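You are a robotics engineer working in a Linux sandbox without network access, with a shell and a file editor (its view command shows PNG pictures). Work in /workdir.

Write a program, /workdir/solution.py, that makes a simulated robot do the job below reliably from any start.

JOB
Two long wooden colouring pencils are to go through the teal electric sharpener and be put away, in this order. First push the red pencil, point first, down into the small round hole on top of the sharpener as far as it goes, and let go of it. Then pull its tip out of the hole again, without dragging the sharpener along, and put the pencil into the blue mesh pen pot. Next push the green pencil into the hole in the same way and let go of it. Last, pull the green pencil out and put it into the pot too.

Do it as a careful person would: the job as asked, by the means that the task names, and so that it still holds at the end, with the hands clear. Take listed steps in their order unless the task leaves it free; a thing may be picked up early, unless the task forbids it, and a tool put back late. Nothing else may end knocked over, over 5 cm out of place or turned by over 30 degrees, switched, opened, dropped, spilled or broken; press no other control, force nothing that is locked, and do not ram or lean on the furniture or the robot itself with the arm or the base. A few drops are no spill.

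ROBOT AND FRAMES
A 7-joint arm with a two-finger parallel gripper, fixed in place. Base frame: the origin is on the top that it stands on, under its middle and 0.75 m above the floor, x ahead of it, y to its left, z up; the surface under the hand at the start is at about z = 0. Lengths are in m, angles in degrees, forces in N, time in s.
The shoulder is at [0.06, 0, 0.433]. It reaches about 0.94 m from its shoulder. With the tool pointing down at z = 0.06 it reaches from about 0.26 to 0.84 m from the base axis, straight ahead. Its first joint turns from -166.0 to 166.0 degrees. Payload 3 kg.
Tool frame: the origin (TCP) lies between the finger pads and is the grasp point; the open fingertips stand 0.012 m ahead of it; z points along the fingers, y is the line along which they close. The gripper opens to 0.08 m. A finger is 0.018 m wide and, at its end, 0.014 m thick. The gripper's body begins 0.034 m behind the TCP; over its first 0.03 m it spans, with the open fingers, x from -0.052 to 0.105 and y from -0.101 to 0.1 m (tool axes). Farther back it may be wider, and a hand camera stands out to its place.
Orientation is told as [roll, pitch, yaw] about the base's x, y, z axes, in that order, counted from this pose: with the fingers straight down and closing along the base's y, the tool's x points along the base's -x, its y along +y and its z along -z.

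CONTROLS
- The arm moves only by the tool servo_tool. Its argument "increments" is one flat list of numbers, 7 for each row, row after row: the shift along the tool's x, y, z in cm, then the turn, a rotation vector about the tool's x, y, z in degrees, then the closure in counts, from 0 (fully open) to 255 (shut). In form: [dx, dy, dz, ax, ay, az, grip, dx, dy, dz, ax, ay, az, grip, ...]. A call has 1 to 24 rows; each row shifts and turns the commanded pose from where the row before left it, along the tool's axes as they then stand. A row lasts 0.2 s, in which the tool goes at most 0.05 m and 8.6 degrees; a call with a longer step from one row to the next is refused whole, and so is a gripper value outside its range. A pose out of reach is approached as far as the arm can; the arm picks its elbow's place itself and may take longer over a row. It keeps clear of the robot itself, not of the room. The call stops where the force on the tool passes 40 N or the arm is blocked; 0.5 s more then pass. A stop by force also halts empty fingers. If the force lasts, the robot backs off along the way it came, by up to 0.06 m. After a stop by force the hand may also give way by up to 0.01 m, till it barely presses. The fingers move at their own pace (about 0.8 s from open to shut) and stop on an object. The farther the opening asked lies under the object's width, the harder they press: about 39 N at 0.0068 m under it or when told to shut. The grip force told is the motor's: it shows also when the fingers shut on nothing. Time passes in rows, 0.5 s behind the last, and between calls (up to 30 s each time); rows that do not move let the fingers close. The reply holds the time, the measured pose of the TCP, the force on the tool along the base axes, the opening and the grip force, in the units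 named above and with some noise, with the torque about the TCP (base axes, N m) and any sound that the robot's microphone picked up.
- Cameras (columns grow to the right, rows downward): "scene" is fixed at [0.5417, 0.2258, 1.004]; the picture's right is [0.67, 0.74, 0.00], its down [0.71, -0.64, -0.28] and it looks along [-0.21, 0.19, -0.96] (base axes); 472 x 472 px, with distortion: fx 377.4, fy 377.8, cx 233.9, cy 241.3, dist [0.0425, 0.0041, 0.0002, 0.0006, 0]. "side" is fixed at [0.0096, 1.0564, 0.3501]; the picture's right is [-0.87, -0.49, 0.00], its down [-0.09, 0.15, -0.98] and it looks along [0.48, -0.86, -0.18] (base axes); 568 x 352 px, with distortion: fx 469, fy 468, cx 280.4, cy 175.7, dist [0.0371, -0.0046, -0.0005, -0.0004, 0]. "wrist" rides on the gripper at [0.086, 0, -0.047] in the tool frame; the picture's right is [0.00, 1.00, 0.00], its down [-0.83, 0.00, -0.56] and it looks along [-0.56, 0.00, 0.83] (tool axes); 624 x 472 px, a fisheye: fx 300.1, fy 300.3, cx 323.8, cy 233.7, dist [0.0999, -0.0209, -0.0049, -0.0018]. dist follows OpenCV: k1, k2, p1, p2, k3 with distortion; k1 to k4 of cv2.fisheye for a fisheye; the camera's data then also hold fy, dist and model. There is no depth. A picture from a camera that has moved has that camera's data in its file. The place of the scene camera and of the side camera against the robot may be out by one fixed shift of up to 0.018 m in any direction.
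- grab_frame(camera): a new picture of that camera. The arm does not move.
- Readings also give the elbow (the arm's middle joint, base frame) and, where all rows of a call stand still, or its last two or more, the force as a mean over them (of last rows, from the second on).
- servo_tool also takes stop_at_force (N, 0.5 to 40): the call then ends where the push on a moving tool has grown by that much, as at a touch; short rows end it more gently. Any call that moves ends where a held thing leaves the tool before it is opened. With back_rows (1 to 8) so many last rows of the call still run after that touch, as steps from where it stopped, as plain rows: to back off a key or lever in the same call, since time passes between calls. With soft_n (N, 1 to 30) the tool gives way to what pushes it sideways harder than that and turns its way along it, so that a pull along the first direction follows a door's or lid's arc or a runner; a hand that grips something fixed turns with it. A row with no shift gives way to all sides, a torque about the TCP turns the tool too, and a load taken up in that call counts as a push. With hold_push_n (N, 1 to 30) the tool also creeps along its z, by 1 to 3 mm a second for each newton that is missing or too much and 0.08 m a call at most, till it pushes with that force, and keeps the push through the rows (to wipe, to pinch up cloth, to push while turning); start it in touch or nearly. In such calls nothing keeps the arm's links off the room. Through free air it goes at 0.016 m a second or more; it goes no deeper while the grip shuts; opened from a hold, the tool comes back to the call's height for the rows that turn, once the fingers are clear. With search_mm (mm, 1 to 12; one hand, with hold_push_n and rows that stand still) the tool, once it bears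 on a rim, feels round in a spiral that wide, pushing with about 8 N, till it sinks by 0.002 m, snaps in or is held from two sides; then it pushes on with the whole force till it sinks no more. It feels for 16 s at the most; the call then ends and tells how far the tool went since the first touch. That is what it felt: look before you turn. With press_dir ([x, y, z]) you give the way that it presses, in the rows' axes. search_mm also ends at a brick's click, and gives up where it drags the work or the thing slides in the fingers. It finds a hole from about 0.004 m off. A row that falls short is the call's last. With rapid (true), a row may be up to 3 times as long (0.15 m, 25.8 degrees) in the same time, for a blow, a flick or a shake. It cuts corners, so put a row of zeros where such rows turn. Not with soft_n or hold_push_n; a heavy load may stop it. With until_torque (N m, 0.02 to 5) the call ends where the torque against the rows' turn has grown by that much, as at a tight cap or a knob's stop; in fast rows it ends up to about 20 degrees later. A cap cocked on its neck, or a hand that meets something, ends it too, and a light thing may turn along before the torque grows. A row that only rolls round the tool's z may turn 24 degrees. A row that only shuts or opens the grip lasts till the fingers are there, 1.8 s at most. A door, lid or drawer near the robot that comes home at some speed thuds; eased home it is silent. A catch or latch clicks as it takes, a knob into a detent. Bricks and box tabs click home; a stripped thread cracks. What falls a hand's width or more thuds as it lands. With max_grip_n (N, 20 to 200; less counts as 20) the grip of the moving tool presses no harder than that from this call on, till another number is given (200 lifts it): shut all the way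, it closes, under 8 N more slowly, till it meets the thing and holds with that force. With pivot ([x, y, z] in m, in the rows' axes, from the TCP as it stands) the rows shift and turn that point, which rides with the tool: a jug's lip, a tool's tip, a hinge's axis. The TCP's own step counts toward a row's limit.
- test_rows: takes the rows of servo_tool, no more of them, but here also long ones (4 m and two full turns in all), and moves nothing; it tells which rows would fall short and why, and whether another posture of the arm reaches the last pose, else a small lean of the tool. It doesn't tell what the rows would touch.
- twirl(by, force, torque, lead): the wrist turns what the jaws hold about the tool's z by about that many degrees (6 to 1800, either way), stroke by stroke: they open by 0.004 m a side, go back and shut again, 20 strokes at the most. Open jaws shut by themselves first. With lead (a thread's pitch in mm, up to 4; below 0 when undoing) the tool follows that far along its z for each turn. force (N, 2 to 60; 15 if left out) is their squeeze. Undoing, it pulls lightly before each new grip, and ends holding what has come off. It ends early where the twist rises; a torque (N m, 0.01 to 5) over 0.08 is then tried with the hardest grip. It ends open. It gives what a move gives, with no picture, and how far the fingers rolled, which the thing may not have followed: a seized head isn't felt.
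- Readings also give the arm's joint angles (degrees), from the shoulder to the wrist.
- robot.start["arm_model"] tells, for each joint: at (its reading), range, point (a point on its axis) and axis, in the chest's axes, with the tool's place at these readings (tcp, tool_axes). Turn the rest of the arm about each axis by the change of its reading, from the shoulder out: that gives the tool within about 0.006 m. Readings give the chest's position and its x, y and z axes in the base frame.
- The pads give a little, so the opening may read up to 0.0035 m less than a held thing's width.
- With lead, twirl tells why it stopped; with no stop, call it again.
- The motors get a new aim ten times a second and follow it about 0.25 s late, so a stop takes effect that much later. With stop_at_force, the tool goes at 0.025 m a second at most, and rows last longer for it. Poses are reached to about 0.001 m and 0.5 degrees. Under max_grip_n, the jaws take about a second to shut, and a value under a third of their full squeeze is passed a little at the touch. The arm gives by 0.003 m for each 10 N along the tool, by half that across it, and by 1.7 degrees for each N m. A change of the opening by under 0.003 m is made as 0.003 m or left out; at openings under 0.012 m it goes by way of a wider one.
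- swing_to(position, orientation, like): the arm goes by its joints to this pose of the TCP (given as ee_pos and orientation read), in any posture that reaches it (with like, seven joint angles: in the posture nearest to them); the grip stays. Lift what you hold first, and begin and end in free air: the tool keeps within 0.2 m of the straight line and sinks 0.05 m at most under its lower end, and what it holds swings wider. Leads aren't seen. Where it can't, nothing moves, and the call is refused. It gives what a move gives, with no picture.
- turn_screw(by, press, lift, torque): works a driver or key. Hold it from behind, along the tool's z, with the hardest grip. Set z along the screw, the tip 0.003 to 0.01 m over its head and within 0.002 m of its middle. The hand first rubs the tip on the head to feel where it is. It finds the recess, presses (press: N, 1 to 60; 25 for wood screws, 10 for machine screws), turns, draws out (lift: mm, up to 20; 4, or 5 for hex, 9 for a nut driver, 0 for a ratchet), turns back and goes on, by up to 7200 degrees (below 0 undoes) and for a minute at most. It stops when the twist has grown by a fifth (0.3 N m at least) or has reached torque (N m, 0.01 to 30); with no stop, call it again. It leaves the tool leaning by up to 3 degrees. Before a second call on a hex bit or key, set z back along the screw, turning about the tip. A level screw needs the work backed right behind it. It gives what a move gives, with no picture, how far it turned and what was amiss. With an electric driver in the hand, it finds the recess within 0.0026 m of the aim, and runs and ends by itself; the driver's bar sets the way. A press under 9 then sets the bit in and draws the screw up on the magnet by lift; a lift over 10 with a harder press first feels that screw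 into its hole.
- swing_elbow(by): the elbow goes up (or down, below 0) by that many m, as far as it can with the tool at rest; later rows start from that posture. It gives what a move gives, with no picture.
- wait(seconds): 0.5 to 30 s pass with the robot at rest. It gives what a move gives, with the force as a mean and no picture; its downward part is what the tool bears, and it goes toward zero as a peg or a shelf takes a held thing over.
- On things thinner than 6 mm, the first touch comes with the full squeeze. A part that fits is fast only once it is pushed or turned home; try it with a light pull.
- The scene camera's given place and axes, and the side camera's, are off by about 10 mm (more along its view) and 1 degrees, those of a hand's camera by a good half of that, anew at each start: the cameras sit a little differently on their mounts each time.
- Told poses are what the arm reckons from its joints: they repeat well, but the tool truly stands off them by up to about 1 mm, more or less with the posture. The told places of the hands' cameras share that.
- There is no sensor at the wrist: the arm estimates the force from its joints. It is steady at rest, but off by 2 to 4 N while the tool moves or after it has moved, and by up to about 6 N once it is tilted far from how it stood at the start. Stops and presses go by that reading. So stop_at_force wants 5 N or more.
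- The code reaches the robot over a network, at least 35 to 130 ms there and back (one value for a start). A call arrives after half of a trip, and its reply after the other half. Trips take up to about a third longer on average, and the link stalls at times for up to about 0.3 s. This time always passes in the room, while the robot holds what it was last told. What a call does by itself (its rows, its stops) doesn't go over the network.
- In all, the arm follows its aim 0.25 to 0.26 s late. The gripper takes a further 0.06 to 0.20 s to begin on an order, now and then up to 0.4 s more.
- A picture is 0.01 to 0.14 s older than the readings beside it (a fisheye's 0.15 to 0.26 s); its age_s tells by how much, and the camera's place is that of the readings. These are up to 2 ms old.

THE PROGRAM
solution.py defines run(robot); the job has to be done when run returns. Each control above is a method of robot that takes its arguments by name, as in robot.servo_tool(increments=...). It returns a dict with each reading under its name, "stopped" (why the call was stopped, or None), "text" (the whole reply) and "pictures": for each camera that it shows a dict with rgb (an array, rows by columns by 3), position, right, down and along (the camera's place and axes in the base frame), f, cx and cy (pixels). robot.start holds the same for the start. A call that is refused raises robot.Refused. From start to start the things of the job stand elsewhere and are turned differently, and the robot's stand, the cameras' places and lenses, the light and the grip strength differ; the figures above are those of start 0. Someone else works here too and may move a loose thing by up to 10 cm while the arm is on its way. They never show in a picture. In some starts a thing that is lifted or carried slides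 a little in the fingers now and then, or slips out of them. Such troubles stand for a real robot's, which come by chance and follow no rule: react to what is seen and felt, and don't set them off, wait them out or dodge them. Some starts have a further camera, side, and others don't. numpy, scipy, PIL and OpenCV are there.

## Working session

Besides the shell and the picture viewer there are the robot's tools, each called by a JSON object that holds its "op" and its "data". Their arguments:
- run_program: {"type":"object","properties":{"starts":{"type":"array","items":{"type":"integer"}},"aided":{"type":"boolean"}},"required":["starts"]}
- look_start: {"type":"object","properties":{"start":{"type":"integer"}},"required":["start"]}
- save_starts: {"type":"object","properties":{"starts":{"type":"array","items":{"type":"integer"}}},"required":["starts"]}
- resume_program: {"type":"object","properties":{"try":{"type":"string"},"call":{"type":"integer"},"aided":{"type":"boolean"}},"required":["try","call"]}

Start 0 reads:
clock: 0.0
ee_pos: [0.221, 0.4692, 0.4045]
orientation: [0.0, 0.0, 0.0]
wrist_force: [0.0, 0.0, 0.0]
wrist_torque: [0.0, 0.0, 0.0]
width: 0.08
grip_force: 0.1
joint angles: [67.4, -7.1, 3.5, 130.9, 0.5, 56.2, 70.7]
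elbow: [0.0719, 0.0412, 0.7571]
chest position: [-0.0002, 0.0001, 0.4331]
chest axes: [[1.0, 0.0, 0.0], [0.0, 1.0, 0.0], [0.0, 0.0, 1.0]]
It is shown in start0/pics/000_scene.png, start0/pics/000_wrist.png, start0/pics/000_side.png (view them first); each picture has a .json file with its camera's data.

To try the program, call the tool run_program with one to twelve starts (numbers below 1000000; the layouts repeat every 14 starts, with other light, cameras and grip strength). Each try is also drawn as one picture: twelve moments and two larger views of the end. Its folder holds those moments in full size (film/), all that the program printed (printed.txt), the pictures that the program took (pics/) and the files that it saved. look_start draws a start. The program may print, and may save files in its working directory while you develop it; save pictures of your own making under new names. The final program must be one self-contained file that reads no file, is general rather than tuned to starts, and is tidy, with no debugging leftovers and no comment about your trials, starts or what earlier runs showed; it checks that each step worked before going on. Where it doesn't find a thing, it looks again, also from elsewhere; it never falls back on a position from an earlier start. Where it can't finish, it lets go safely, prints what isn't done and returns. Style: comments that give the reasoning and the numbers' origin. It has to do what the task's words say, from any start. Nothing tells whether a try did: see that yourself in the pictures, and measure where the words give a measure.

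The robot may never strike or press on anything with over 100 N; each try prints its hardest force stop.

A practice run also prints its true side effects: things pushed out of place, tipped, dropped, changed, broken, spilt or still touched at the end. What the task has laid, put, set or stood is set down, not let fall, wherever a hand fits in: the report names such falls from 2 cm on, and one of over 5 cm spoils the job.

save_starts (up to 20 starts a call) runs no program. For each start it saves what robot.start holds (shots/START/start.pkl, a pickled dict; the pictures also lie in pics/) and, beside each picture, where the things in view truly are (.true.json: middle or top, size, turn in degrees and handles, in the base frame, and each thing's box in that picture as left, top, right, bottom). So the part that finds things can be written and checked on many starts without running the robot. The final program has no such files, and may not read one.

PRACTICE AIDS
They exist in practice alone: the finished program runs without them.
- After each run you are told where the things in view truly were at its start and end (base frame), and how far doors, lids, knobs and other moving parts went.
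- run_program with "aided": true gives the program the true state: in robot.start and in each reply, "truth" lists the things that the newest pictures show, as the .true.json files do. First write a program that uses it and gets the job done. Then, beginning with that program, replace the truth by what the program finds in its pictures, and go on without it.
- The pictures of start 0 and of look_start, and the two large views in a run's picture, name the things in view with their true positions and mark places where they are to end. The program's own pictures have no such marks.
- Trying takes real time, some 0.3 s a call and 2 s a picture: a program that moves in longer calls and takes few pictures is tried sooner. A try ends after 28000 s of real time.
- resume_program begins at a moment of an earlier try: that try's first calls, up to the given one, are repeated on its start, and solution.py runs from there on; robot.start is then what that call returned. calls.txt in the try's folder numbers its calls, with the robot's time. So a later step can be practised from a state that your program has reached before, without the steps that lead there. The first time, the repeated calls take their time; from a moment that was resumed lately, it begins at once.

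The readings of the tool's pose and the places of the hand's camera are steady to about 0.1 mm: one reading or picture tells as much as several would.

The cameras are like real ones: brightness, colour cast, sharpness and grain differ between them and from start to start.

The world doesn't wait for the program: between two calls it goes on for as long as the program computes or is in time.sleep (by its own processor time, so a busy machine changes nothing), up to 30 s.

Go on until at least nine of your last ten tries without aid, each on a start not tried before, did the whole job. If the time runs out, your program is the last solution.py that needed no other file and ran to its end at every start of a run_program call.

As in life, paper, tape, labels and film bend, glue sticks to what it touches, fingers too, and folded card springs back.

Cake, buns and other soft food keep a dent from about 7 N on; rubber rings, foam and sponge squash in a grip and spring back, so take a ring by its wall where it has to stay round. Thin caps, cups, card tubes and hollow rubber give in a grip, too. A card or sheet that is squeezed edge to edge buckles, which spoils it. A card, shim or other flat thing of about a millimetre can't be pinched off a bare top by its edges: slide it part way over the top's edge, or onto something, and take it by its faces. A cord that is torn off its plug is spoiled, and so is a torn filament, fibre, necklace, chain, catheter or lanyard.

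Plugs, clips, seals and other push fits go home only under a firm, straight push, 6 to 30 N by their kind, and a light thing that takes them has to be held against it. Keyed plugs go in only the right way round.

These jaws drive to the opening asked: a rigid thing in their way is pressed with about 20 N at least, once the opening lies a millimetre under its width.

```bash
cd /workdir; ls -laR . | head -50; cat start0/pics/*.json; nproc; free -g; python3 -c "import cv2, scipy, numpy; print(cv2.__version__, scipy.__version__, numpy.__version__)"; pip list 2>/dev/null
```

```text
.:
total 16
drwxr-xr-x  4 agent agent 4096 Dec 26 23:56 .
drwxr-xr-x 22 root  root  4096 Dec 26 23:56 ..
drwxr-xr-x  2 agent agent 4096 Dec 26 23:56 pics
drwxr-xr-x  3 agent agent 4096 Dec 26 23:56 start0

./pics:
total 8
drwxr-xr-x 2 agent agent 4096 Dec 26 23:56 .
drwxr-xr-x 4 agent agent 4096 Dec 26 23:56 ..

./start0:
total 12
drwxr-xr-x 3 agent agent 4096 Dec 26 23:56 .
drwxr-xr-x 4 agent agent 4096 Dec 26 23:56 ..
drwxr-xr-x 2 agent agent 4096 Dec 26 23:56 pics

./start0/pics:
total 960
drwxr-xr-x 2 agent agent   4096 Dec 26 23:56 .
drwxr-xr-x 3 agent agent   4096 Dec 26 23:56 ..
-rw-r--r-- 1 agent agent    273 Jan  1  1970 000_scene.json
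-rw-r--r-- 1 agent agent 303867 Jan  1  1970 000_scene.png
-rw-r--r-- 1 agent agent    279 Jan  1  1970 000_side.json
-rw-r--r-- 1 agent agent 231061 Jan  1  1970 000_side.png
-rw-r--r-- 1 agent agent    273 Jan  1  1970 000_wrist.json
-rw-r--r-- 1 agent agent 419806 Jan  1  1970 000_wrist.png
{"position": [0.5417, 0.2258, 1.004], "right": [0.6674, 0.7447, 0.0], "down": [0.7143, -0.6402, -0.2827], "along": [-0.2105, 0.1887, -0.9592], "f": 377.4, "cx": 233.9, "cy": 241.3, "fy": 377.8, "dist": [0.0425, 0.0041, 0.0002, 0.0006, 0], "model": "radial", "age_s": 0.038}{"position": [0.0096, 1.0564, 0.3501], "right": [-0.8728, -0.4881, 0.0], "down": [-0.0857, 0.1533, -0.9845], "along": [0.4805, -0.8592, -0.1756], "f": 469.0, "cx": 280.4, "cy": 175.7, "fy": 468.0, "dist": [0.0371, -0.0046, -0.0005, -0.0004, 0], "model": "radial", "age_s": 0.043}{"position": [0.1352, 0.4689, 0.4521], "right": [0.0003, 1.0, 0.0007], "down": [0.8273, -0.0007, 0.5617], "along": [0.5617, 0.0004, -0.8273], "f": 300.1, "cx": 323.8, "cy": 233.7, "fy": 300.3, "dist": [0.0999, -0.0209, -0.0049, -0.0018], "model": "fisheye", "age_s": 0.166}2
               total        used        free      shared  buff/cache   available
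Mem:               3           0           3           0           0           3
Swap:              0           0           0
4.12.0 1.16.1 2.3.5
```

View /workdir/start0/pics/000_scene.png

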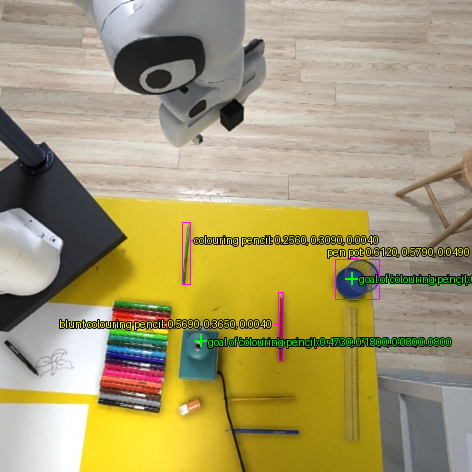

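View /workdir/start0/pics/000_wrist.png

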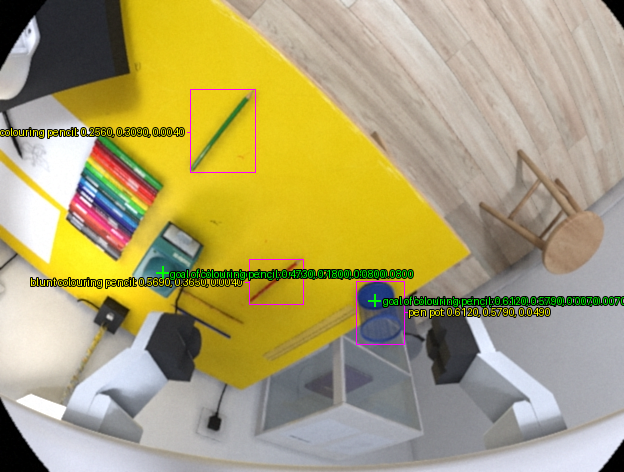

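View /workdir/start0/pics/000_side.png

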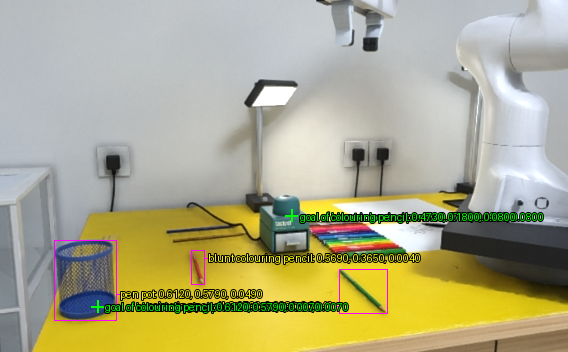

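{"op": "save_starts", "data": {"starts": [0,1,2,3,4,5,6,7,8,9,10,11,12,13,14,15,16,17,18,19]}}

```text
shots/0: start.pkl, pics/000_scene.true.json, pics/000_wrist.true.json, pics/000_side.true.json
shots/1: start.pkl, pics/000_scene.true.json, pics/000_wrist.true.json, pics/000_side.true.json
shots/2: start.pkl, pics/000_scene.true.json, pics/000_wrist.true.json, pics/000_side.true.json
shots/3: start.pkl, pics/000_scene.true.json, pics/000_wrist.true.json, pics/000_side.true.json
shots/4: start.pkl, pics/000_scene.true.json, pics/000_wrist.true.json, pics/000_side.true.json
shots/5: start.pkl, pics/000_scene.true.json, pics/000_wrist.true.json, pics/000_side.true.json
shots/6: start.pkl, pics/000_scene.true.json, pics/000_wrist.true.json, pics/000_side.true.json
shots/7: start.pkl, pics/000_scene.true.json, pics/000_wrist.true.json, pics/000_side.true.json
shots/8: start.pkl, pics/000_scene.true.json, pics/000_wrist.true.json, pics/000_side.true.json
shots/9: start.pkl, pics/000_scene.true.json, pics/000_wrist.true.json, pics/000_side.true.json
shots/10: start.pkl, pics/000_scene.true.json, pics/000_wrist.true.json, pics/000_side.true.json
shots/11: start.pkl, pics/000_scene.true.json, pics/000_wrist.true.json, pics/000_side.true.json
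shots/12: start.pkl, pics/000_scene.true.json, pics/000_wrist.true.json, pics/000_side.true.json
shots/13: start.pkl, pics/000_scene.true.json, pics/000_wrist.true.json, pics/000_side.true.json
shots/14: start.pkl, pics/000_scene.true.json, pics/000_wrist.true.json, pics/000_side.true.json
shots/15: start.pkl, pics/000_scene.true.json, pics/000_wrist.true.json, pics/000_side.true.json
shots/16: start.pkl, pics/000_scene.true.json, pics/000_wrist.true.json, pics/000_side.true.json
shots/17: start.pkl, pics/000_scene.true.json, pics/000_wrist.true.json, pics/000_side.true.json
shots/18: start.pkl, pics/000_scene.true.json, pics/000_wrist.true.json, pics/000_side.true.json
shots/19: start.pkl, pics/000_scene.true.json, pics/000_wrist.true.json, pics/000_side.true.json
```

```bash
cd /workdir; ls -R shots/0 shots/1; cat shots/0/pics/*.true.json; echo; python3 -c "
import pickle
s=pickle.load(open('shots/0/start.pkl','rb'))
for k,v in s.items():
    if k=='pictures':
        for c,p in v.items():
            print(c,{a:(b.shape if hasattr(b,'shape') and b.ndim==3 else b) for a,b in p.items()})
    else: print(k,v)
"
```

```text
shots/0:
pics
start.pkl

shots/0/pics:
000_scene.json
000_scene.png
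000_scene.true.json
000_side.json
000_side.png
000_side.true.json
000_wrist.json
000_wrist.png
000_wrist.true.json

shots/1:
pics
start.pkl

shots/1/pics:
000_scene.json
000_scene.png
000_scene.true.json
000_side.json
000_side.png
000_side.true.json
000_wrist.json
000_wrist.png
000_wrist.true.json
{"time_s": 0.0, "things": [{"name": "blunt colouring pencil", "centre": [0.569, 0.365, 0.004], "size": [0.008, 0.007, 0.171], "yaw": -135.0, "tilt": 90, "foot_top_z": [0.0, 0.007], "box": [278, 292, 283, 361]}, {"name": "sharpener's mouth", "top": [0.473, 0.18, 0.08], "size": [0.01, 0.01], "yaw": -135.0}, {"name": "pen pot", "centre": [0.612, 0.579, 0.049], "size": [0.08, 0.08, 0.098], "yaw": -166.0, "tilt": 0, "foot_top_z": [0.0, 0.098], "box": [335, 259, 379, 299]}, {"name": "colouring pencil", "centre": [0.256, 0.309, 0.004], "size": [0.008, 0.007, 0.175], "yaw": -135.0, "tilt": 90, "foot_top_z": [0.0, 0.007], "box": [182, 222, 190, 284]}]}{"time_s": 0.0, "things": [{"name": "blunt colouring pencil", "centre": [0.569, 0.365, 0.004], "size": [0.008, 0.007, 0.171], "yaw": -135.0, "tilt": 90, "foot_top_z": [0.0, 0.007], "box": [191, 250, 204, 284]}, {"name": "sharpener's mouth", "top": [0.473, 0.18, 0.08], "size": [0.01, 0.01], "yaw": -135.0}, {"name": "pen pot", "centre": [0.612, 0.579, 0.049], "size": [0.08, 0.08, 0.098], "yaw": -166.0, "tilt": 0, "foot_top_z": [0.0, 0.098], "box": [54, 240, 116, 320]}, {"name": "colouring pencil", "centre": [0.256, 0.309, 0.004], "size": [0.008, 0.007, 0.175], "yaw": -135.0, "tilt": 90, "foot_top_z": [0.0, 0.007], "box": [339, 269, 387, 313]}]}{"time_s": 0.0, "things": [{"name": "blunt colouring pencil", "centre": [0.569, 0.365, 0.004], "size": [0.008, 0.007, 0.171], "yaw": -135.0, "tilt": 90, "foot_top_z": [0.0, 0.007], "box": [249, 259, 303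, 304]}, {"name": "sharpener's mouth", "top": [0.473, 0.18, 0.08], "size": [0.01, 0.01], "yaw": -135.0}, {"name": "pen pot", "centre": [0.612, 0.579, 0.049], "size": [0.08, 0.08, 0.098], "yaw": -166.0, "tilt": 0, "foot_top_z": [0.0, 0.098], "box": [356, 281, 404, 344]}, {"name": "colouring pencil", "centre": [0.256, 0.309, 0.004], "size": [0.008, 0.007, 0.175], "yaw": -135.0, "tilt": 90, "foot_top_z": [0.0, 0.007], "box": [190, 89, 255, 172]}]}
stopped None
text clock: 0.0
ee_pos: [0.221, 0.4692, 0.4045]
orientation: [0.0, 0.0, 0.0]
wrist_force: [0.0, 0.0, 0.0]
wrist_torque: [0.0, 0.0, 0.0]
width: 0.08
grip_force: 0.1
joint angles: [67.4, -7.1, 3.5, 130.9, 0.5, 56.2, 70.7]
elbow: [0.0719, 0.0412, 0.7571]
chest position: [-0.0002, 0.0001, 0.4331]
chest axes: [[1.0, 0.0, 0.0], [0.0, 1.0, 0.0], [0.0, 0.0, 1.0]]
clock 0.0
ee_pos [0.221, 0.4692, 0.4045]
orientation [0.0, 0.0, 0.0]
wrist_force [0.0, 0.0, 0.0]
wrist_torque [0.0, 0.0, 0.0]
width 0.08
grip_force 0.1
joint angles [67.4, -7.1, 3.5, 130.9, 0.5, 56.2, 70.7]
elbow [0.0719, 0.0412, 0.7571]
chest position [-0.0002, 0.0001, 0.4331]
chest axes [[1.0, 0.0, 0.0], [0.0, 1.0, 0.0], [0.0, 0.0, 1.0]]
scene {'position': array([0.5417, 0.2258, 1.004 ]), 'right': array([0.6674, 0.7447, 0.    ]), 'down': array([ 0.7143, -0.6402, -0.2827]), 'along': array([-0.2105,  0.1887, -0.9592]), 'f': 377.4, 'cx': 233.9, 'cy': 241.3, 'fy': 377.8, 'dist': array([0.0425, 0.0041, 0.0002, 0.0006, 0.    ]), 'model': 'radial', 'age_s': 0.038, 'rgb': (472, 472, 3)}
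wrist {'position': array([0.1352, 0.4689, 0.4521]), 'right': array([3.e-04, 1.e+00, 7.e-04]), 'down': array([ 8.273e-01, -7.000e-04,  5.617e-01]), 'along': array([ 5.617e-01,  4.000e-04, -8.273e-01]), 'f': 300.1, 'cx': 323.8, 'cy': 233.7, 'fy': 300.3, 'dist': array([ 0.0999, -0.0209, -0.0049, -0.0018]), 'model': 'fisheye', 'age_s': 0.166, 'rgb': (472, 624, 3)}
side {'position': array([0.0096, 1.0564, 0.3501]), 'right': array([-0.8728, -0.4881,  0.    ]), 'down': array([-0.0857,  0.1533, -0.9845]), 'along': array([ 0.4805, -0.8592, -0.1756]), 'f': 469.0, 'cx': 280.4, 'cy': 175.7, 'fy': 468.0, 'dist': array([ 0.0371, -0.0046, -0.0005, -0.0004,  0.    ]), 'model': 'radial', 'age_s': 0.043, 'rgb': (352, 568, 3)}
arm_model {'at': [67.45, -7.09, 3.55, 130.92, 0.51, 56.15, 70.7], 'range': [[-164.0, 164.0], [-99.0, 99.0], [-164.0, 164.0], [6.0, 174.0], [-164.0, 164.0], [-33.0, 179.0], [-209.0, 119.0]], 'point': [[0.06, 0.0, 0.0], [0.06, 0.0, 0.0], [0.045, -0.036, 0.3136], [0.0717, 0.0414, 0.3238], [0.1917, 0.386, 0.1785], [0.1917, 0.386, 0.1785], [0.2209, 0.469, 0.0715]], 'axis': [[0.0, 0.0, 1.0], [-0.9235, 0.3836, 0.0], [-0.0473, -0.114, 0.9924], [-0.9453, 0.3261, -0.0076], [0.2749, 0.7838, -0.5568], [-0.9437, 0.3308, -0.0002], [0.0003, 0.0001, -1.0]], 'slides': [False, False, False, False, False, False, False], 'tcp': [0.2209, 0.469, -0.0285], 'tool_axes': [[-1.0, 0.0003, -0.0003], [0.0003, 1.0, 0.0001], [0.0003, 0.0001, -1.0]]}
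```

```bash
cd /workdir; mkdir -p dev; cat > dev/ov.py <<'E'
import pickle, json, numpy as np, cv2, glob
for i in range(20):
    s=pickle.load(open(f'shots/{i}/start.pkl','rb'))
    th={}
    for f in glob.glob(f'shots/{i}/pics/*.true.json'):
        for t in json.load(open(f))['things']: th[t['name']]=t
    print(i, s['ee_pos'], s['orientation'], s['joint angles'], s['chest position'], list(s['pictures']))
    print('   scene', s['pictures']['scene']['position'], s['pictures']['scene']['along'], s['pictures']['scene']['rgb'].shape, s['pictures']['scene']['f'], s['pictures']['wrist']['rgb'].shape, s['pictures']['wrist']['f'])
    for n,t in th.items(): print('    ',n,t.get('centre',t.get('top')),t['size'],t['yaw'])
def sheet(cam,idx,name,cols):
    ims=[]
    for i in idx:
        s=pickle.load(open(f'shots/{i}/start.pkl','rb'))
        if cam not in s['pictures']: continue
        im=s['pictures'][cam]['rgb'][...,::-1].copy()
        cv2.putText(im,str(i),(5,25),0,0.8,(0,0,255),2)
        ims.append(im)
    H=max(i.shape[0] for i in ims);W=max(i.shape[1] for i in ims)
    rows=(len(ims)+cols-1)//cols
    out=np.zeros((rows*H,cols*W,3),np.uint8)
    for k,im in enumerate(ims): out[k//cols*H:k//cols*H+im.shape[0],k%cols*W:k%cols*W+im.shape[1]]=im
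    cv2.imwrite(name,out)
sheet('scene',range(12),'dev/scene_a.png',4)
sheet('scene',range(12,20),'dev/scene_b.png',4)
sheet('wrist',range(9),'dev/wrist_a.png',3)
sheet('wrist',range(9,18),'dev/wrist_b.png',3)
E
python3 dev/ov.py
```

```text
0 [0.221, 0.4692, 0.4045] [0.0, 0.0, 0.0] [67.4, -7.1, 3.5, 130.9, 0.5, 56.2, 70.7] [-0.0002, 0.0001, 0.4331] ['scene', 'wrist', 'side']
   scene [0.5417 0.2258 1.004 ] [-0.2105  0.1887 -0.9592] (472, 472, 3) 377.4 (472, 624, 3) 300.1
     blunt colouring pencil [0.569, 0.365, 0.004] [0.008, 0.007, 0.171] -135.0
     sharpener's mouth [0.473, 0.18, 0.08] [0.01, 0.01] -135.0
     pen pot [0.612, 0.579, 0.049] [0.08, 0.08, 0.098] -166.0
     colouring pencil [0.256, 0.309, 0.004] [0.008, 0.007, 0.175] -135.0
1 [0.4868, 0.1214, 0.3784] [0.0, 0.0, 0.0] [13.7, -14.0, 2.1, 142.4, 0.6, 51.6, 15.4] [0.0, -0.0, 0.4331] ['scene', 'wrist', 'side']
   scene [0.6806 0.3388 0.9753] [-0.3243  0.0334 -0.9454] (472, 472, 3) 549.9 (472, 624, 3) 300.1
     blunt colouring pencil [0.604, 0.329, 0.004] [0.008, 0.007, 0.171] -135.0
     sharpener's mouth [0.495, 0.14, 0.08] [0.01, 0.01] -87.0
     pen pot [0.518, 0.547, 0.049] [0.08, 0.08, 0.098] 9.0
     colouring pencil [0.292, 0.274, 0.004] [0.008, 0.007, 0.175] -135.0Traceback (most recent call last):
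  File "/workdir/dev/ov.py", line 9, in <module>
    for n,t in th.items(): print('    ',n,t.get('centre',t.get('top')),t['size'],t['yaw'])
                                                                       ~^^^^^^^^
KeyError: 'size'
```

View /workdir/dev/scene_a.png

```text
The path /workdir/dev/scene_a.png does not exist. Please provide a valid path.
```

View /workdir/dev/wrist_a.png

```text
The path /workdir/dev/wrist_a.png does not exist. Please provide a valid path.
```

```bash
cd /workdir; sed -i "s/print('    ',n,t.get('centre',t.get('top')),t\['size'\],t\['yaw'\])/print('    ',{k:v for k,v in t.items() if k not in ('box','tilt','foot_top_z','size')})/" dev/ov.py; python3 dev/ov.py
```

```text
0 [0.221, 0.4692, 0.4045] [0.0, 0.0, 0.0] [67.4, -7.1, 3.5, 130.9, 0.5, 56.2, 70.7] [-0.0002, 0.0001, 0.4331] ['scene', 'wrist', 'side']
   scene [0.5417 0.2258 1.004 ] [-0.2105  0.1887 -0.9592] (472, 472, 3) 377.4 (472, 624, 3) 300.1
     {'name': 'blunt colouring pencil', 'centre': [0.569, 0.365, 0.004], 'yaw': -135.0}
     {'name': "sharpener's mouth", 'top': [0.473, 0.18, 0.08], 'yaw': -135.0}
     {'name': 'pen pot', 'centre': [0.612, 0.579, 0.049], 'yaw': -166.0}
     {'name': 'colouring pencil', 'centre': [0.256, 0.309, 0.004], 'yaw': -135.0}
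1 [0.4868, 0.1214, 0.3784] [0.0, 0.0, 0.0] [13.7, -14.0, 2.1, 142.4, 0.6, 51.6, 15.4] [0.0, -0.0, 0.4331] ['scene', 'wrist', 'side']
   scene [0.6806 0.3388 0.9753] [-0.3243  0.0334 -0.9454] (472, 472, 3) 549.9 (472, 624, 3) 300.1
     {'name': 'blunt colouring pencil', 'centre': [0.604, 0.329, 0.004], 'yaw': -135.0}
     {'name': "sharpener's mouth", 'top': [0.495, 0.14, 0.08], 'yaw': -87.0}
     {'name': 'pen pot', 'centre': [0.518, 0.547, 0.049], 'yaw': 9.0}
     {'name': 'colouring pencil', 'centre': [0.292, 0.274, 0.004], 'yaw': -135.0}
     {'name': 'left lamp head', 'centre': [0.694, -0.116, 0.332], 'handles': [[0.671, -0.116, 0.359]], 'moves': 'turns', 'axis': [-0.71, -0.71, 0.0], 'pivot': [0.753, -0.152, 0.35], 'now': 0.0, 'shut_open': [0.0, -35.0]}
     {'name': 'electric pencil sharpener', 'centre': [0.513, 0.141, 0.059], 'yaw': -87.0}
     {'name': 'shavings tray', 'centre': [0.482, 0.139, 0.027], 'yaw': -87.0}
     {'name': 'felt pen cap', 'centre': [0.428, 0.071, 0.006], 'yaw': -49.0}
     {'name': 'magenta felt pen cap', 'centre': [0.487, 0.012, 0.006], 'yaw': -50.0}
     {'name': 'sky felt pen', 'centre': [0.411, 0.021, 0.006], 'yaw': -49.0}
     {'name': 'forest felt pen', 'centre': [0.4, 0.029, 0.006], 'yaw': -49.0}
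     {'name': 'lime felt pen', 'centre': [0.381, 0.049, 0.006], 'yaw': -49.0}
     {'name': 'navy felt pen', 'centre': [0.42, 0.011, 0.006], 'yaw': 41.0}
     {'name': 'felt pen', 'centre': [0.362, 0.071, 0.006], 'yaw': -48.0}
2 [0.4684, 0.1434, 0.352] [0.0, 0.0, 0.0] [17.4, -13.4, 1.9, 146.2, 0.6, 47.2, 18.9] [0.0, -0.0, 0.4329] ['scene', 'wrist', 'side']
   scene [0.5385 0.5132 1.0106] [-0.0952 -0.1586 -0.9827] (472, 472, 3) 449.0 (472, 624, 3) 300.1
     {'name': 'blunt colouring pencil', 'centre': [0.604, 0.4, 0.004], 'yaw': -135.0}
     {'name': "sharpener's mouth", 'top': [0.539, 0.198, 0.08], 'yaw': 58.0}
     {'name': 'pen pot', 'centre': [0.638, 0.607, 0.049], 'yaw': -89.0}
     {'name': 'colouring pencil', 'centre': [0.292, 0.345, 0.004], 'yaw': -135.0}
     {'name': 'left lamp head', 'centre': [0.694, -0.045, 0.332], 'handles': [[0.671, -0.045, 0.359]], 'moves': 'turns', 'axis': [-0.71, -0.71, 0.0], 'pivot': [0.753, -0.081, 0.35], 'now': 0.0, 'shut_open': [0.0, -35.0]}
     {'name': 'electric pencil sharpener', 'centre': [0.524, 0.207, 0.059], 'yaw': 58.0}
     {'name': 'shavings tray', 'centre': [0.55, 0.191, 0.027], 'yaw': 58.0}
     {'name': 'felt pen cap', 'centre': [0.427, 0.142, 0.006], 'yaw': -49.0}
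     {'name': 'magenta felt pen cap', 'centre': [0.487, 0.082, 0.006], 'yaw': -50.0}
     {'name': 'sky felt pen', 'centre': [0.411, 0.092, 0.006], 'yaw': -49.0}
     {'name': 'navy felt pen', 'centre': [0.42, 0.082, 0.006], 'yaw': 41.0}
     {'name': 'forest felt pen', 'centre': [0.4, 0.1, 0.006], 'yaw': -49.0}
     {'name': 'felt pen', 'centre': [0.372, 0.13, 0.006], 'yaw': -48.0}
     {'name': 'raspberry felt pen', 'centre': [0.442, 0.062, 0.006], 'yaw': -50.0}
     {'name': 'lime felt pen', 'centre': [0.381, 0.12, 0.006], 'yaw': -49.0}
3 [0.2442, 0.3694, 0.311] [0.0, 0.0, 0.0] [61.6, -12.0, 1.9, 152.1, 0.6, 40.0, 63.0] [-0.0, -0.0, 0.4329] ['scene', 'wrist', 'side']
   scene [0.5941 0.0747 1.3325] [-0.1513  0.2461 -0.9574] (472, 472, 3) 592.5 (472, 624, 3) 300.1
     {'name': 'blunt colouring pencil', 'centre': [0.604, 0.4, 0.004], 'yaw': -135.0}
     {'name': "sharpener's mouth", 'top': [0.549, 0.251, 0.08], 'yaw': 126.0}
     {'name': 'pen pot', 'centre': [0.641, 0.609, 0.049], 'yaw': -174.0}
     {'name': 'colouring pencil', 'centre': [0.292, 0.345, 0.004], 'yaw': -135.0}
     {'name': 'felt pen', 'centre': [0.372, 0.13, 0.006], 'yaw': -48.0}
     {'name': 'wine felt pen', 'centre': [0.341, 0.16, 0.006], 'yaw': 42.0}
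     {'name': 'felt pen cap', 'centre': [0.427, 0.142, 0.006], 'yaw': -49.0}
     {'name': 'wine felt pen cap', 'centre': [0.299, 0.122, 0.006], 'yaw': 42.0}
     {'name': 'electric pencil sharpener', 'centre': [0.535, 0.24, 0.059], 'yaw': 126.0}
     {'name': 'lime felt pen', 'centre': [0.381, 0.12, 0.006], 'yaw': -49.0}
4 [0.5288, 0.1799, 0.4113] [-0.1, 0.0, -0.1] [18.9, -6.5, 2.1, 129.1, 0.2, 57.4, 20.9] [0.0001, -0.0, 0.4329] ['scene', 'wrist', 'side']
   scene [0.4324 0.2807 0.9959] [-0.0684 -0.0418 -0.9968] (472, 472, 3) 490.4 (472, 624, 3) 300.1
     {'name': 'blunt colouring pencil', 'centre': [0.604, 0.4, 0.004], 'yaw': -135.0}
     {'name': "sharpener's mouth", 'top': [0.516, 0.229, 0.08], 'yaw': -87.0}
     {'name': 'pen pot', 'centre': [0.491, 0.395, 0.049], 'yaw': 76.0}
     {'name': 'colouring pencil', 'centre': [0.292, 0.345, 0.004], 'yaw': -135.0}
     {'name': 'left lamp head', 'centre': [0.694, -0.045, 0.332], 'handles': [[0.671, -0.045, 0.359]], 'moves': 'turns', 'axis': [-0.71, -0.71, 0.0], 'pivot': [0.753, -0.081, 0.35], 'now': 0.0, 'shut_open': [0.0, -35.0]}
     {'name': 'electric pencil sharpener', 'centre': [0.534, 0.23, 0.059], 'yaw': -87.0}
     {'name': 'shavings tray', 'centre': [0.503, 0.228, 0.027], 'yaw': -87.0}
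     {'name': 'eraser', 'centre': [0.594, 0.106, 0.006], 'yaw': -110.0}
     {'name': 'magenta felt pen cap', 'centre': [0.487, 0.082, 0.006], 'yaw': -50.0}
     {'name': 'felt pen cap', 'centre': [0.428, 0.142, 0.006], 'yaw': -49.0}
     {'name': 'rust felt pen cap', 'centre': [0.504, 0.061, 0.006], 'yaw': -50.0}
     {'name': 'navy felt pen', 'centre': [0.42, 0.081, 0.006], 'yaw': 41.0}
     {'name': 'felt pen', 'centre': [0.432, 0.071, 0.006], 'yaw': -49.0}
     {'name': 'raspberry felt pen', 'centre': [0.442, 0.062, 0.006], 'yaw': -50.0}
     {'name': 'sky felt pen', 'centre': [0.411, 0.092, 0.006], 'yaw': -49.0}
     {'name': 'forest felt pen', 'centre': [0.4, 0.1, 0.006], 'yaw': -49.0}
5 [0.0839, 0.4103, 0.3821] [0.0, 0.0, 0.1] [72.8, -20.8, 13.6, 147.7, 6.0, 52.7, 81.9] [-0.0, -0.0001, 0.4332] ['scene', 'wrist', 'side']
   scene [0.5881 0.3131 0.9751] [-0.2664 -0.0143 -0.9638] (472, 472, 3) 475.4 (472, 624, 3) 300.1
     {'name': 'blunt colouring pencil', 'centre': [0.604, 0.329, 0.004], 'yaw': -135.0}
     {'name': "sharpener's mouth", 'top': [0.575, 0.174, 0.08], 'yaw': -9.0}
     {'name': 'pen pot', 'centre': [0.486, 0.533, 0.049], 'yaw': 61.0}
     {'name': 'colouring pencil', 'centre': [0.292, 0.274, 0.004], 'yaw': -135.0}
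6 [0.3623, 0.2275, 0.3891] [0.0, 0.0, 0.0] [36.2, -27.0, 0.8, 152.6, 0.4, 54.5, 36.6] [-0.0, 0.0, 0.4328] ['scene', 'wrist', 'side']
   scene [0.6121 0.5168 1.3599] [-0.1028 -0.1701 -0.98  ] (472, 472, 3) 637.0 (472, 624, 3) 300.1
     {'name': 'blunt colouring pencil', 'centre': [0.604, 0.329, 0.004], 'yaw': -135.0}
     {'name': "sharpener's mouth", 'top': [0.596, 0.172, 0.08], 'yaw': 134.0}
     {'name': 'pen pot', 'centre': [0.601, 0.57, 0.049], 'yaw': 6.0}
     {'name': 'colouring pencil', 'centre': [0.292, 0.274, 0.004], 'yaw': -135.0}
     {'name': 'felt pen', 'centre': [0.372, 0.059, 0.006], 'yaw': -48.0}
     {'name': 'wine felt pen', 'centre': [0.341, 0.09, 0.006], 'yaw': 42.0}
     {'name': 'electric pencil sharpener', 'centre': [0.583, 0.16, 0.059], 'yaw': 134.0}
     {'name': 'felt pen cap', 'centre': [0.309, 0.042, 0.006], 'yaw': -48.0}
     {'name': 'lime felt pen', 'centre': [0.381, 0.049, 0.006], 'yaw': -49.0}
     {'name': 'wine felt pen cap', 'centre': [0.299, 0.051, 0.006], 'yaw': 42.0}
     {'name': 'forest felt pen', 'centre': [0.4, 0.029, 0.006], 'yaw': -49.0}
7 [0.2957, 0.3792, 0.3343] [0.0, 0.0, 0.1] [55.7, -9.2, 2.4, 144.9, 0.5, 44.3, 57.6] [-0.0003, -0.0001, 0.433] ['scene', 'wrist', 'side']
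   scene [0.4997 0.2692 0.9943] [-0.0638  0.1184 -0.9909] (472, 472, 3) 363.5 (472, 624, 3) 300.1
     {'name': 'blunt colouring pencil', 'centre': [0.604, 0.4, 0.004], 'yaw': -135.0}
     {'name': "sharpener's mouth", 'top': [0.581, 0.293, 0.08], 'yaw': 168.0}
     {'name': 'pen pot', 'centre': [0.571, 0.595, 0.049], 'yaw': -45.0}
     {'name': 'colouring pencil', 'centre': [0.292, 0.345, 0.004], 'yaw': -135.0}
     {'name': 'felt pen', 'centre': [0.372, 0.13, 0.006], 'yaw': -48.0}
     {'name': 'wine felt pen', 'centre': [0.341, 0.16, 0.006], 'yaw': 42.0}
     {'name': 'electric pencil sharpener', 'centre': [0.577, 0.276, 0.059], 'yaw': 168.0}
     {'name': 'felt pen cap', 'centre': [0.319, 0.104, 0.006], 'yaw': -48.0}
     {'name': 'wine felt pen cap', 'centre': [0.299, 0.122, 0.006], 'yaw': 42.0}
     {'name': 'lime felt pen', 'centre': [0.381, 0.12, 0.006], 'yaw': -49.0}
8 [0.2899, 0.3417, 0.3188] [0.0, -0.1, 0.1] [54.5, -13.2, 1.6, 151.9, 0.4, 41.2, 55.7] [-0.0001, -0.0, 0.4331] ['scene', 'wrist', 'side']
   scene [0.7058 0.2054 1.0171] [-0.2459  0.0792 -0.9661] (472, 472, 3) 438.1 (472, 624, 3) 300.1
     {'name': 'blunt colouring pencil', 'centre': [0.604, 0.4, 0.004], 'yaw': -135.0}
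     {'name': "sharpener's mouth", 'top': [0.77, 0.094, 0.08], 'yaw': -67.0}
     {'name': 'pen pot', 'centre': [0.495, 0.562, 0.049], 'yaw': -140.0}
     {'name': 'colouring pencil', 'centre': [0.292, 0.345, 0.004], 'yaw': -135.0}
     {'name': 'felt pen', 'centre': [0.372, 0.13, 0.006], 'yaw': -48.0}
     {'name': 'wine felt pen', 'centre': [0.341, 0.16, 0.006], 'yaw': 42.0}
     {'name': 'felt pen cap', 'centre': [0.329, 0.092, 0.006], 'yaw': -48.0}
     {'name': 'wine felt pen cap', 'centre': [0.299, 0.122, 0.006], 'yaw': 42.0}
     {'name': 'lime felt pen', 'centre': [0.381, 0.12, 0.006], 'yaw': -49.0}
9 [0.2475, 0.2923, 0.4176] [0.1, -0.1, 0.0] [54.4, -35.7, 2.7, 154.5, 1.8, 61.0, 55.8] [-0.0, 0.0, 0.4329] ['scene', 'wrist', 'side']
   scene [0.5723 0.2247 0.9993] [-0.2051  0.0808 -0.9754] (472, 472, 3) 540.2 (472, 624, 3) 300.1
     {'name': 'blunt colouring pencil', 'centre': [0.569, 0.365, 0.004], 'yaw': -135.0}
     {'name': "sharpener's mouth", 'top': [0.522, 0.214, 0.08], 'yaw': -128.0}
     {'name': 'pen pot', 'centre': [0.707, 0.373, 0.049], 'yaw': 44.0}
     {'name': 'colouring pencil', 'centre': [0.256, 0.309, 0.004], 'yaw': -135.0}
     {'name': 'felt pen', 'centre': [0.297, 0.136, 0.006], 'yaw': -48.0}
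     {'name': 'wine felt pen', 'centre': [0.306, 0.125, 0.006], 'yaw': 42.0}
10 [0.1915, 0.4422, 0.3315] [0.0, 0.0, 0.0] [69.7, -6.4, 3.7, 142.2, 0.6, 44.2, 73.0] [0.0001, 0.0, 0.433] ['scene', 'wrist', 'side']
   scene [0.59   0.1731 1.0248] [-0.1631  0.2083 -0.9644] (472, 472, 3) 423.9 (472, 624, 3) 300.1
     {'name': 'blunt colouring pencil', 'centre': [0.604, 0.4, 0.004], 'yaw': -135.0}
     {'name': "sharpener's mouth", 'top': [0.597, 0.278, 0.08], 'yaw': 40.0}
     {'name': 'pen pot', 'centre': [0.795, 0.339, 0.049], 'yaw': -139.0}
     {'name': 'colouring pencil', 'centre': [0.292, 0.345, 0.004], 'yaw': -135.0}
     {'name': 'felt pen', 'centre': [0.333, 0.171, 0.006], 'yaw': -48.0}
11 [0.3734, 0.389, 0.3585] [0.0, -0.2, 0.1] [49.2, -3.0, 2.0, 133.6, 0.0, 49.2, 51.0] [0.0, -0.0001, 0.433] ['scene', 'wrist', 'side']
   scene [0.4238 0.1814 0.9879] [-0.0924  0.1845 -0.9785] (472, 472, 3) 411.4 (472, 624, 3) 300.1
     {'name': 'blunt colouring pencil', 'centre': [0.569, 0.365, 0.004], 'yaw': -135.0}
     {'name': "sharpener's mouth", 'top': [0.553, 0.265, 0.08], 'yaw': -177.0}
     {'name': 'pen pot', 'centre': [0.558, 0.547, 0.049], 'yaw': 138.0}
     {'name': 'colouring pencil', 'centre': [0.256, 0.309, 0.004], 'yaw': -135.0}
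     {'name': 'electric pencil sharpener', 'centre': [0.554, 0.247, 0.059], 'yaw': -177.0}
     {'name': 'shavings tray', 'centre': [0.552, 0.278, 0.027], 'yaw': -177.0}
     {'name': 'felt pen', 'centre': [0.327, 0.107, 0.006], 'yaw': -48.0}
     {'name': 'wine felt pen', 'centre': [0.306, 0.125, 0.006], 'yaw': 42.0}
12 [0.4476, 0.1898, 0.4092] [0.0, 0.1, 0.0] [24.6, -18.5, 1.5, 141.9, 0.6, 56.6, 25.6] [-0.0, 0.0002, 0.4329] ['scene', 'wrist', 'side']
   scene [0.455  0.3364 1.0148] [-0.0127  0.0208 -0.9997] (472, 472, 3) 574.1 (472, 624, 3) 300.1
     {'name': 'blunt colouring pencil', 'centre': [0.604, 0.329, 0.004], 'yaw': -135.0}
     {'name': "sharpener's mouth", 'top': [0.578, 0.218, 0.08], 'yaw': -161.0}
     {'name': 'pen pot', 'centre': [0.533, 0.547, 0.049], 'yaw': 60.0}
     {'name': 'colouring pencil', 'centre': [0.292, 0.274, 0.004], 'yaw': -135.0}
     {'name': 'electric pencil sharpener', 'centre': [0.584, 0.201, 0.059], 'yaw': -161.0}
     {'name': 'left lamp head', 'centre': [0.694, -0.116, 0.332], 'handles': [[0.671, -0.116, 0.359]], 'moves': 'turns', 'axis': [-0.71, -0.71, 0.0], 'pivot': [0.753, -0.152, 0.35], 'now': 0.0, 'shut_open': [0.0, -35.0]}
     {'name': 'shavings tray', 'centre': [0.574, 0.23, 0.027], 'yaw': -161.0}
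     {'name': 'felt pen cap', 'centre': [0.428, 0.071, 0.006], 'yaw': -49.0}
     {'name': 'felt pen', 'centre': [0.372, 0.059, 0.006], 'yaw': -48.0}
     {'name': 'wine felt pen', 'centre': [0.341, 0.09, 0.006], 'yaw': 42.0}
     {'name': 'lime felt pen', 'centre': [0.381, 0.049, 0.006], 'yaw': -49.0}
     {'name': 'forest felt pen', 'centre': [0.4, 0.029, 0.006], 'yaw': -49.0}
     {'name': 'sky felt pen', 'centre': [0.411, 0.021, 0.006], 'yaw': -49.0}
13 [0.1319, 0.4245, 0.3893] [0.0, 0.0, 0.0] [78.1, -17.2, 2.2, 143.9, 0.8, 53.3, 79.8] [-0.0, 0.0002, 0.4331] ['scene', 'wrist', 'side']
   scene [0.5063 0.0776 0.9295] [-0.2229  0.3682 -0.9026] (472, 472, 3) 483.7 (472, 624, 3) 300.1
     {'name': 'blunt colouring pencil', 'centre': [0.604, 0.4, 0.004], 'yaw': -135.0}
     {'name': "sharpener's mouth", 'top': [0.561, 0.254, 0.08], 'yaw': -1.0}
     {'name': 'pen pot', 'centre': [0.492, 0.6, 0.049], 'yaw': -59.0}
     {'name': 'colouring pencil', 'centre': [0.292, 0.345, 0.004], 'yaw': -135.0}
14 [0.2846, 0.3481, 0.3522] [0.0, 0.1, -0.1] [55.6, -16.7, 1.6, 149.4, 0.7, 47.3, 56.7] [-0.0001, -0.0001, 0.4329] ['scene', 'wrist', 'side']
   scene [0.5929 0.3569 1.3679] [-0.1948 -0.0421 -0.9799] (472, 472, 3) 637.0 (472, 624, 3) 300.1
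     {'name': 'blunt colouring pencil', 'centre': [0.569, 0.365, 0.004], 'yaw': -135.0}
     {'name': "sharpener's mouth", 'top': [0.472, 0.18, 0.08], 'yaw': -135.0}
     {'name': 'pen pot', 'centre': [0.612, 0.579, 0.049], 'yaw': -166.0}
     {'name': 'colouring pencil', 'centre': [0.256, 0.309, 0.004], 'yaw': -135.0}
     {'name': 'felt pen', 'centre': [0.337, 0.095, 0.006], 'yaw': -48.0}
     {'name': 'electric pencil sharpener', 'centre': [0.485, 0.167, 0.059], 'yaw': -135.0}
     {'name': 'wine felt pen', 'centre': [0.306, 0.125, 0.006], 'yaw': 42.0}
     {'name': 'shavings tray', 'centre': [0.463, 0.189, 0.027], 'yaw': -135.0}
     {'name': 'felt pen cap', 'centre': [0.274, 0.078, 0.006], 'yaw': -48.0}
     {'name': 'wine felt pen cap', 'centre': [0.263, 0.086, 0.006], 'yaw': 42.0}
     {'name': 'lime felt pen', 'centre': [0.346, 0.084, 0.006], 'yaw': -49.0}
15 [0.4209, -0.01, 0.4156] [0.0, 0.1, 0.0] [6.6, -32.8, -7.8, 152.6, -4.9, 60.2, 2.5] [0.0, -0.0, 0.433] ['scene', 'wrist', 'side']
   scene [0.7302 0.2486 0.9688] [-0.384   0.0391 -0.9225] (472, 472, 3) 415.1 (472, 624, 3) 300.1
     {'name': 'blunt colouring pencil', 'centre': [0.604, 0.329, 0.004], 'yaw': -135.0}
     {'name': "sharpener's mouth", 'top': [0.495, 0.14, 0.08], 'yaw': -87.0}
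     {'name': 'pen pot', 'centre': [0.518, 0.547, 0.049], 'yaw': 9.0}
     {'name': 'colouring pencil', 'centre': [0.292, 0.274, 0.004], 'yaw': -135.0}
     {'name': 'left lamp head', 'centre': [0.694, -0.116, 0.332], 'handles': [[0.671, -0.116, 0.359]], 'moves': 'turns', 'axis': [-0.71, -0.71, 0.0], 'pivot': [0.753, -0.152, 0.35], 'now': 0.0, 'shut_open': [0.0, -35.0]}
     {'name': 'electric pencil sharpener', 'centre': [0.513, 0.141, 0.059], 'yaw': -87.0}
     {'name': 'felt pen', 'centre': [0.432, 0.0, 0.006], 'yaw': -49.0}
     {'name': 'magenta felt pen', 'centre': [0.443, -0.026, 0.006], 'yaw': -50.0}
     {'name': 'navy felt pen', 'centre': [0.42, 0.011, 0.006], 'yaw': 41.0}
     {'name': 'raspberry felt pen', 'centre': [0.442, -0.009, 0.006], 'yaw': -50.0}
     {'name': 'sky felt pen', 'centre': [0.411, 0.021, 0.006], 'yaw': -49.0}
     {'name': 'raspberry felt pen cap', 'centre': [0.398, -0.046, 0.006], 'yaw': -50.0}
     {'name': 'salmon felt pen', 'centre': [0.458, -0.03, 0.006], 'yaw': -50.0}
     {'name': 'felt pen cap', 'centre': [0.388, -0.038, 0.006], 'yaw': -49.0}
     {'name': 'forest felt pen', 'centre': [0.4, 0.029, 0.006], 'yaw': -49.0}
     {'name': 'navy felt pen cap', 'centre': [0.377, -0.027, 0.006], 'yaw': 41.0}
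16 [0.3283, 0.2604, 0.3653] [0.0, 0.2, 0.1] [41.0, -25.6, 3.1, 155.2, 1.9, 50.6, 42.6] [0.0001, 0.0, 0.4328] ['scene', 'wrist', 'side']
   scene [0.6624 0.5718 1.3404] [-0.1623 -0.1855 -0.9692] (472, 472, 3) 604.5 (472, 624, 3) 300.1
     {'name': 'blunt colouring pencil', 'centre': [0.604, 0.4, 0.004], 'yaw': -135.0}
     {'name': "sharpener's mouth", 'top': [0.539, 0.198, 0.08], 'yaw': 58.0}
     {'name': 'pen pot', 'centre': [0.638, 0.607, 0.049], 'yaw': -89.0}
     {'name': 'colouring pencil', 'centre': [0.292, 0.345, 0.004], 'yaw': -135.0}
     {'name': 'felt pen', 'centre': [0.372, 0.13, 0.006], 'yaw': -48.0}
     {'name': 'electric pencil sharpener', 'centre': [0.524, 0.207, 0.059], 'yaw': 58.0}
     {'name': 'wine felt pen', 'centre': [0.341, 0.16, 0.006], 'yaw': 42.0}
     {'name': 'felt pen cap', 'centre': [0.319, 0.104, 0.006], 'yaw': -48.0}
     {'name': 'wine felt pen cap', 'centre': [0.299, 0.122, 0.006], 'yaw': 42.0}
     {'name': 'lime felt pen', 'centre': [0.381, 0.12, 0.006], 'yaw': -49.0}
17 [0.4306, 0.2239, 0.4033] [0.0, 0.0, 0.1] [29.1, -17.9, 1.9, 142.3, 0.7, 55.6, 30.4] [0.0, 0.0001, 0.4329] ['scene', 'wrist', 'side']
   scene [0.7503 0.4514 0.9644] [-0.4158 -0.033  -0.9089] (472, 472, 3) 563.5 (472, 624, 3) 300.1
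     {'name': 'blunt colouring pencil', 'centre': [0.604, 0.4, 0.004], 'yaw': -135.0}
     {'name': "sharpener's mouth", 'top': [0.549, 0.251, 0.08], 'yaw': 126.0}
     {'name': 'pen pot', 'centre': [0.641, 0.609, 0.049], 'yaw': -174.0}
     {'name': 'colouring pencil', 'centre': [0.292, 0.345, 0.004], 'yaw': -135.0}
     {'name': 'electric pencil sharpener', 'centre': [0.535, 0.24, 0.059], 'yaw': 126.0}
     {'name': 'left lamp head', 'centre': [0.694, -0.045, 0.332], 'handles': [[0.671, -0.045, 0.359]], 'moves': 'turns', 'axis': [-0.71, -0.71, 0.0], 'pivot': [0.753, -0.081, 0.35], 'now': 0.0, 'shut_open': [0.0, -35.0]}
     {'name': 'shavings tray', 'centre': [0.56, 0.259, 0.027], 'yaw': 126.0}
     {'name': 'felt pen cap', 'centre': [0.427, 0.142, 0.006], 'yaw': -49.0}
     {'name': 'felt pen', 'centre': [0.333, 0.171, 0.006], 'yaw': -48.0}
     {'name': 'wine felt pen', 'centre': [0.341, 0.16, 0.006], 'yaw': 42.0}
     {'name': 'lime felt pen', 'centre': [0.381, 0.12, 0.006], 'yaw': -49.0}
     {'name': 'forest felt pen', 'centre': [0.4, 0.1, 0.006], 'yaw': -49.0}
     {'name': 'sky felt pen', 'centre': [0.411, 0.092, 0.006], 'yaw': -49.0}
18 [0.1042, 0.5163, 0.3644] [0.0, 0.0, 0.0] [84.2, -0.4, 0.8, 129.6, 0.0, 50.9, 85.1] [0.0001, -0.0001, 0.433] ['scene', 'wrist', 'side']
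   scene [0.5528 0.2368 1.003 ] [-0.2674  0.0435 -0.9626] (472, 472, 3) 483.2 (472, 624, 3) 300.1
     {'name': 'blunt colouring pencil', 'centre': [0.604, 0.4, 0.004], 'yaw': -135.0}
     {'name': "sharpener's mouth", 'top': [0.516, 0.229, 0.08], 'yaw': -87.0}
     {'name': 'pen pot', 'centre': [0.491, 0.395, 0.049], 'yaw': 76.0}
     {'name': 'colouring pencil', 'centre': [0.292, 0.345, 0.004], 'yaw': -135.0}
19 [0.5341, -0.0481, 0.3806] [0.0, 0.0, 0.0] [0.5, -8.6, -6.2, 136.3, -1.1, 52.2, -5.0] [0.0, 0.0, 0.433] ['scene', 'wrist', 'side']
   scene [0.6321 0.4194 0.9965] [-0.3091 -0.1767 -0.9345] (472, 472, 3) 565.6 (472, 624, 3) 300.1
     {'name': 'blunt colouring pencil', 'centre': [0.604, 0.329, 0.004], 'yaw': -135.0}
     {'name': "sharpener's mouth", 'top': [0.575, 0.174, 0.08], 'yaw': -9.0}
     {'name': 'pen pot', 'centre': [0.486, 0.533, 0.049], 'yaw': 61.0}
     {'name': 'colouring pencil', 'centre': [0.292, 0.274, 0.004], 'yaw': -135.0}
     {'name': 'left lamp head', 'centre': [0.694, -0.116, 0.332], 'handles': [[0.671, -0.116, 0.359]], 'moves': 'turns', 'axis': [-0.71, -0.71, 0.0], 'pivot': [0.753, -0.152, 0.35], 'now': 0.0, 'shut_open': [0.0, -35.0]}
     {'name': 'felt pen', 'centre': [0.478, -0.049, 0.006], 'yaw': -50.0}
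     {'name': 'rust felt pen cap', 'centre': [0.504, -0.01, 0.006], 'yaw': -50.0}
     {'name': 'salmon felt pen', 'centre': [0.458, -0.03, 0.006], 'yaw': -50.0}
     {'name': 'magenta felt pen cap', 'centre': [0.487, 0.012, 0.006], 'yaw': -50.0}
     {'name': 'rust felt pen', 'centre': [0.459, -0.047, 0.006], 'yaw': -50.0}
     {'name': 'raspberry felt pen', 'centre': [0.442, -0.009, 0.006], 'yaw': -50.0}
     {'name': 'magenta felt pen', 'centre': [0.443, -0.026, 0.006], 'yaw': -50.0}
     {'name': 'felt pen cap', 'centre': [0.444, -0.094, 0.006], 'yaw': -50.0}
```

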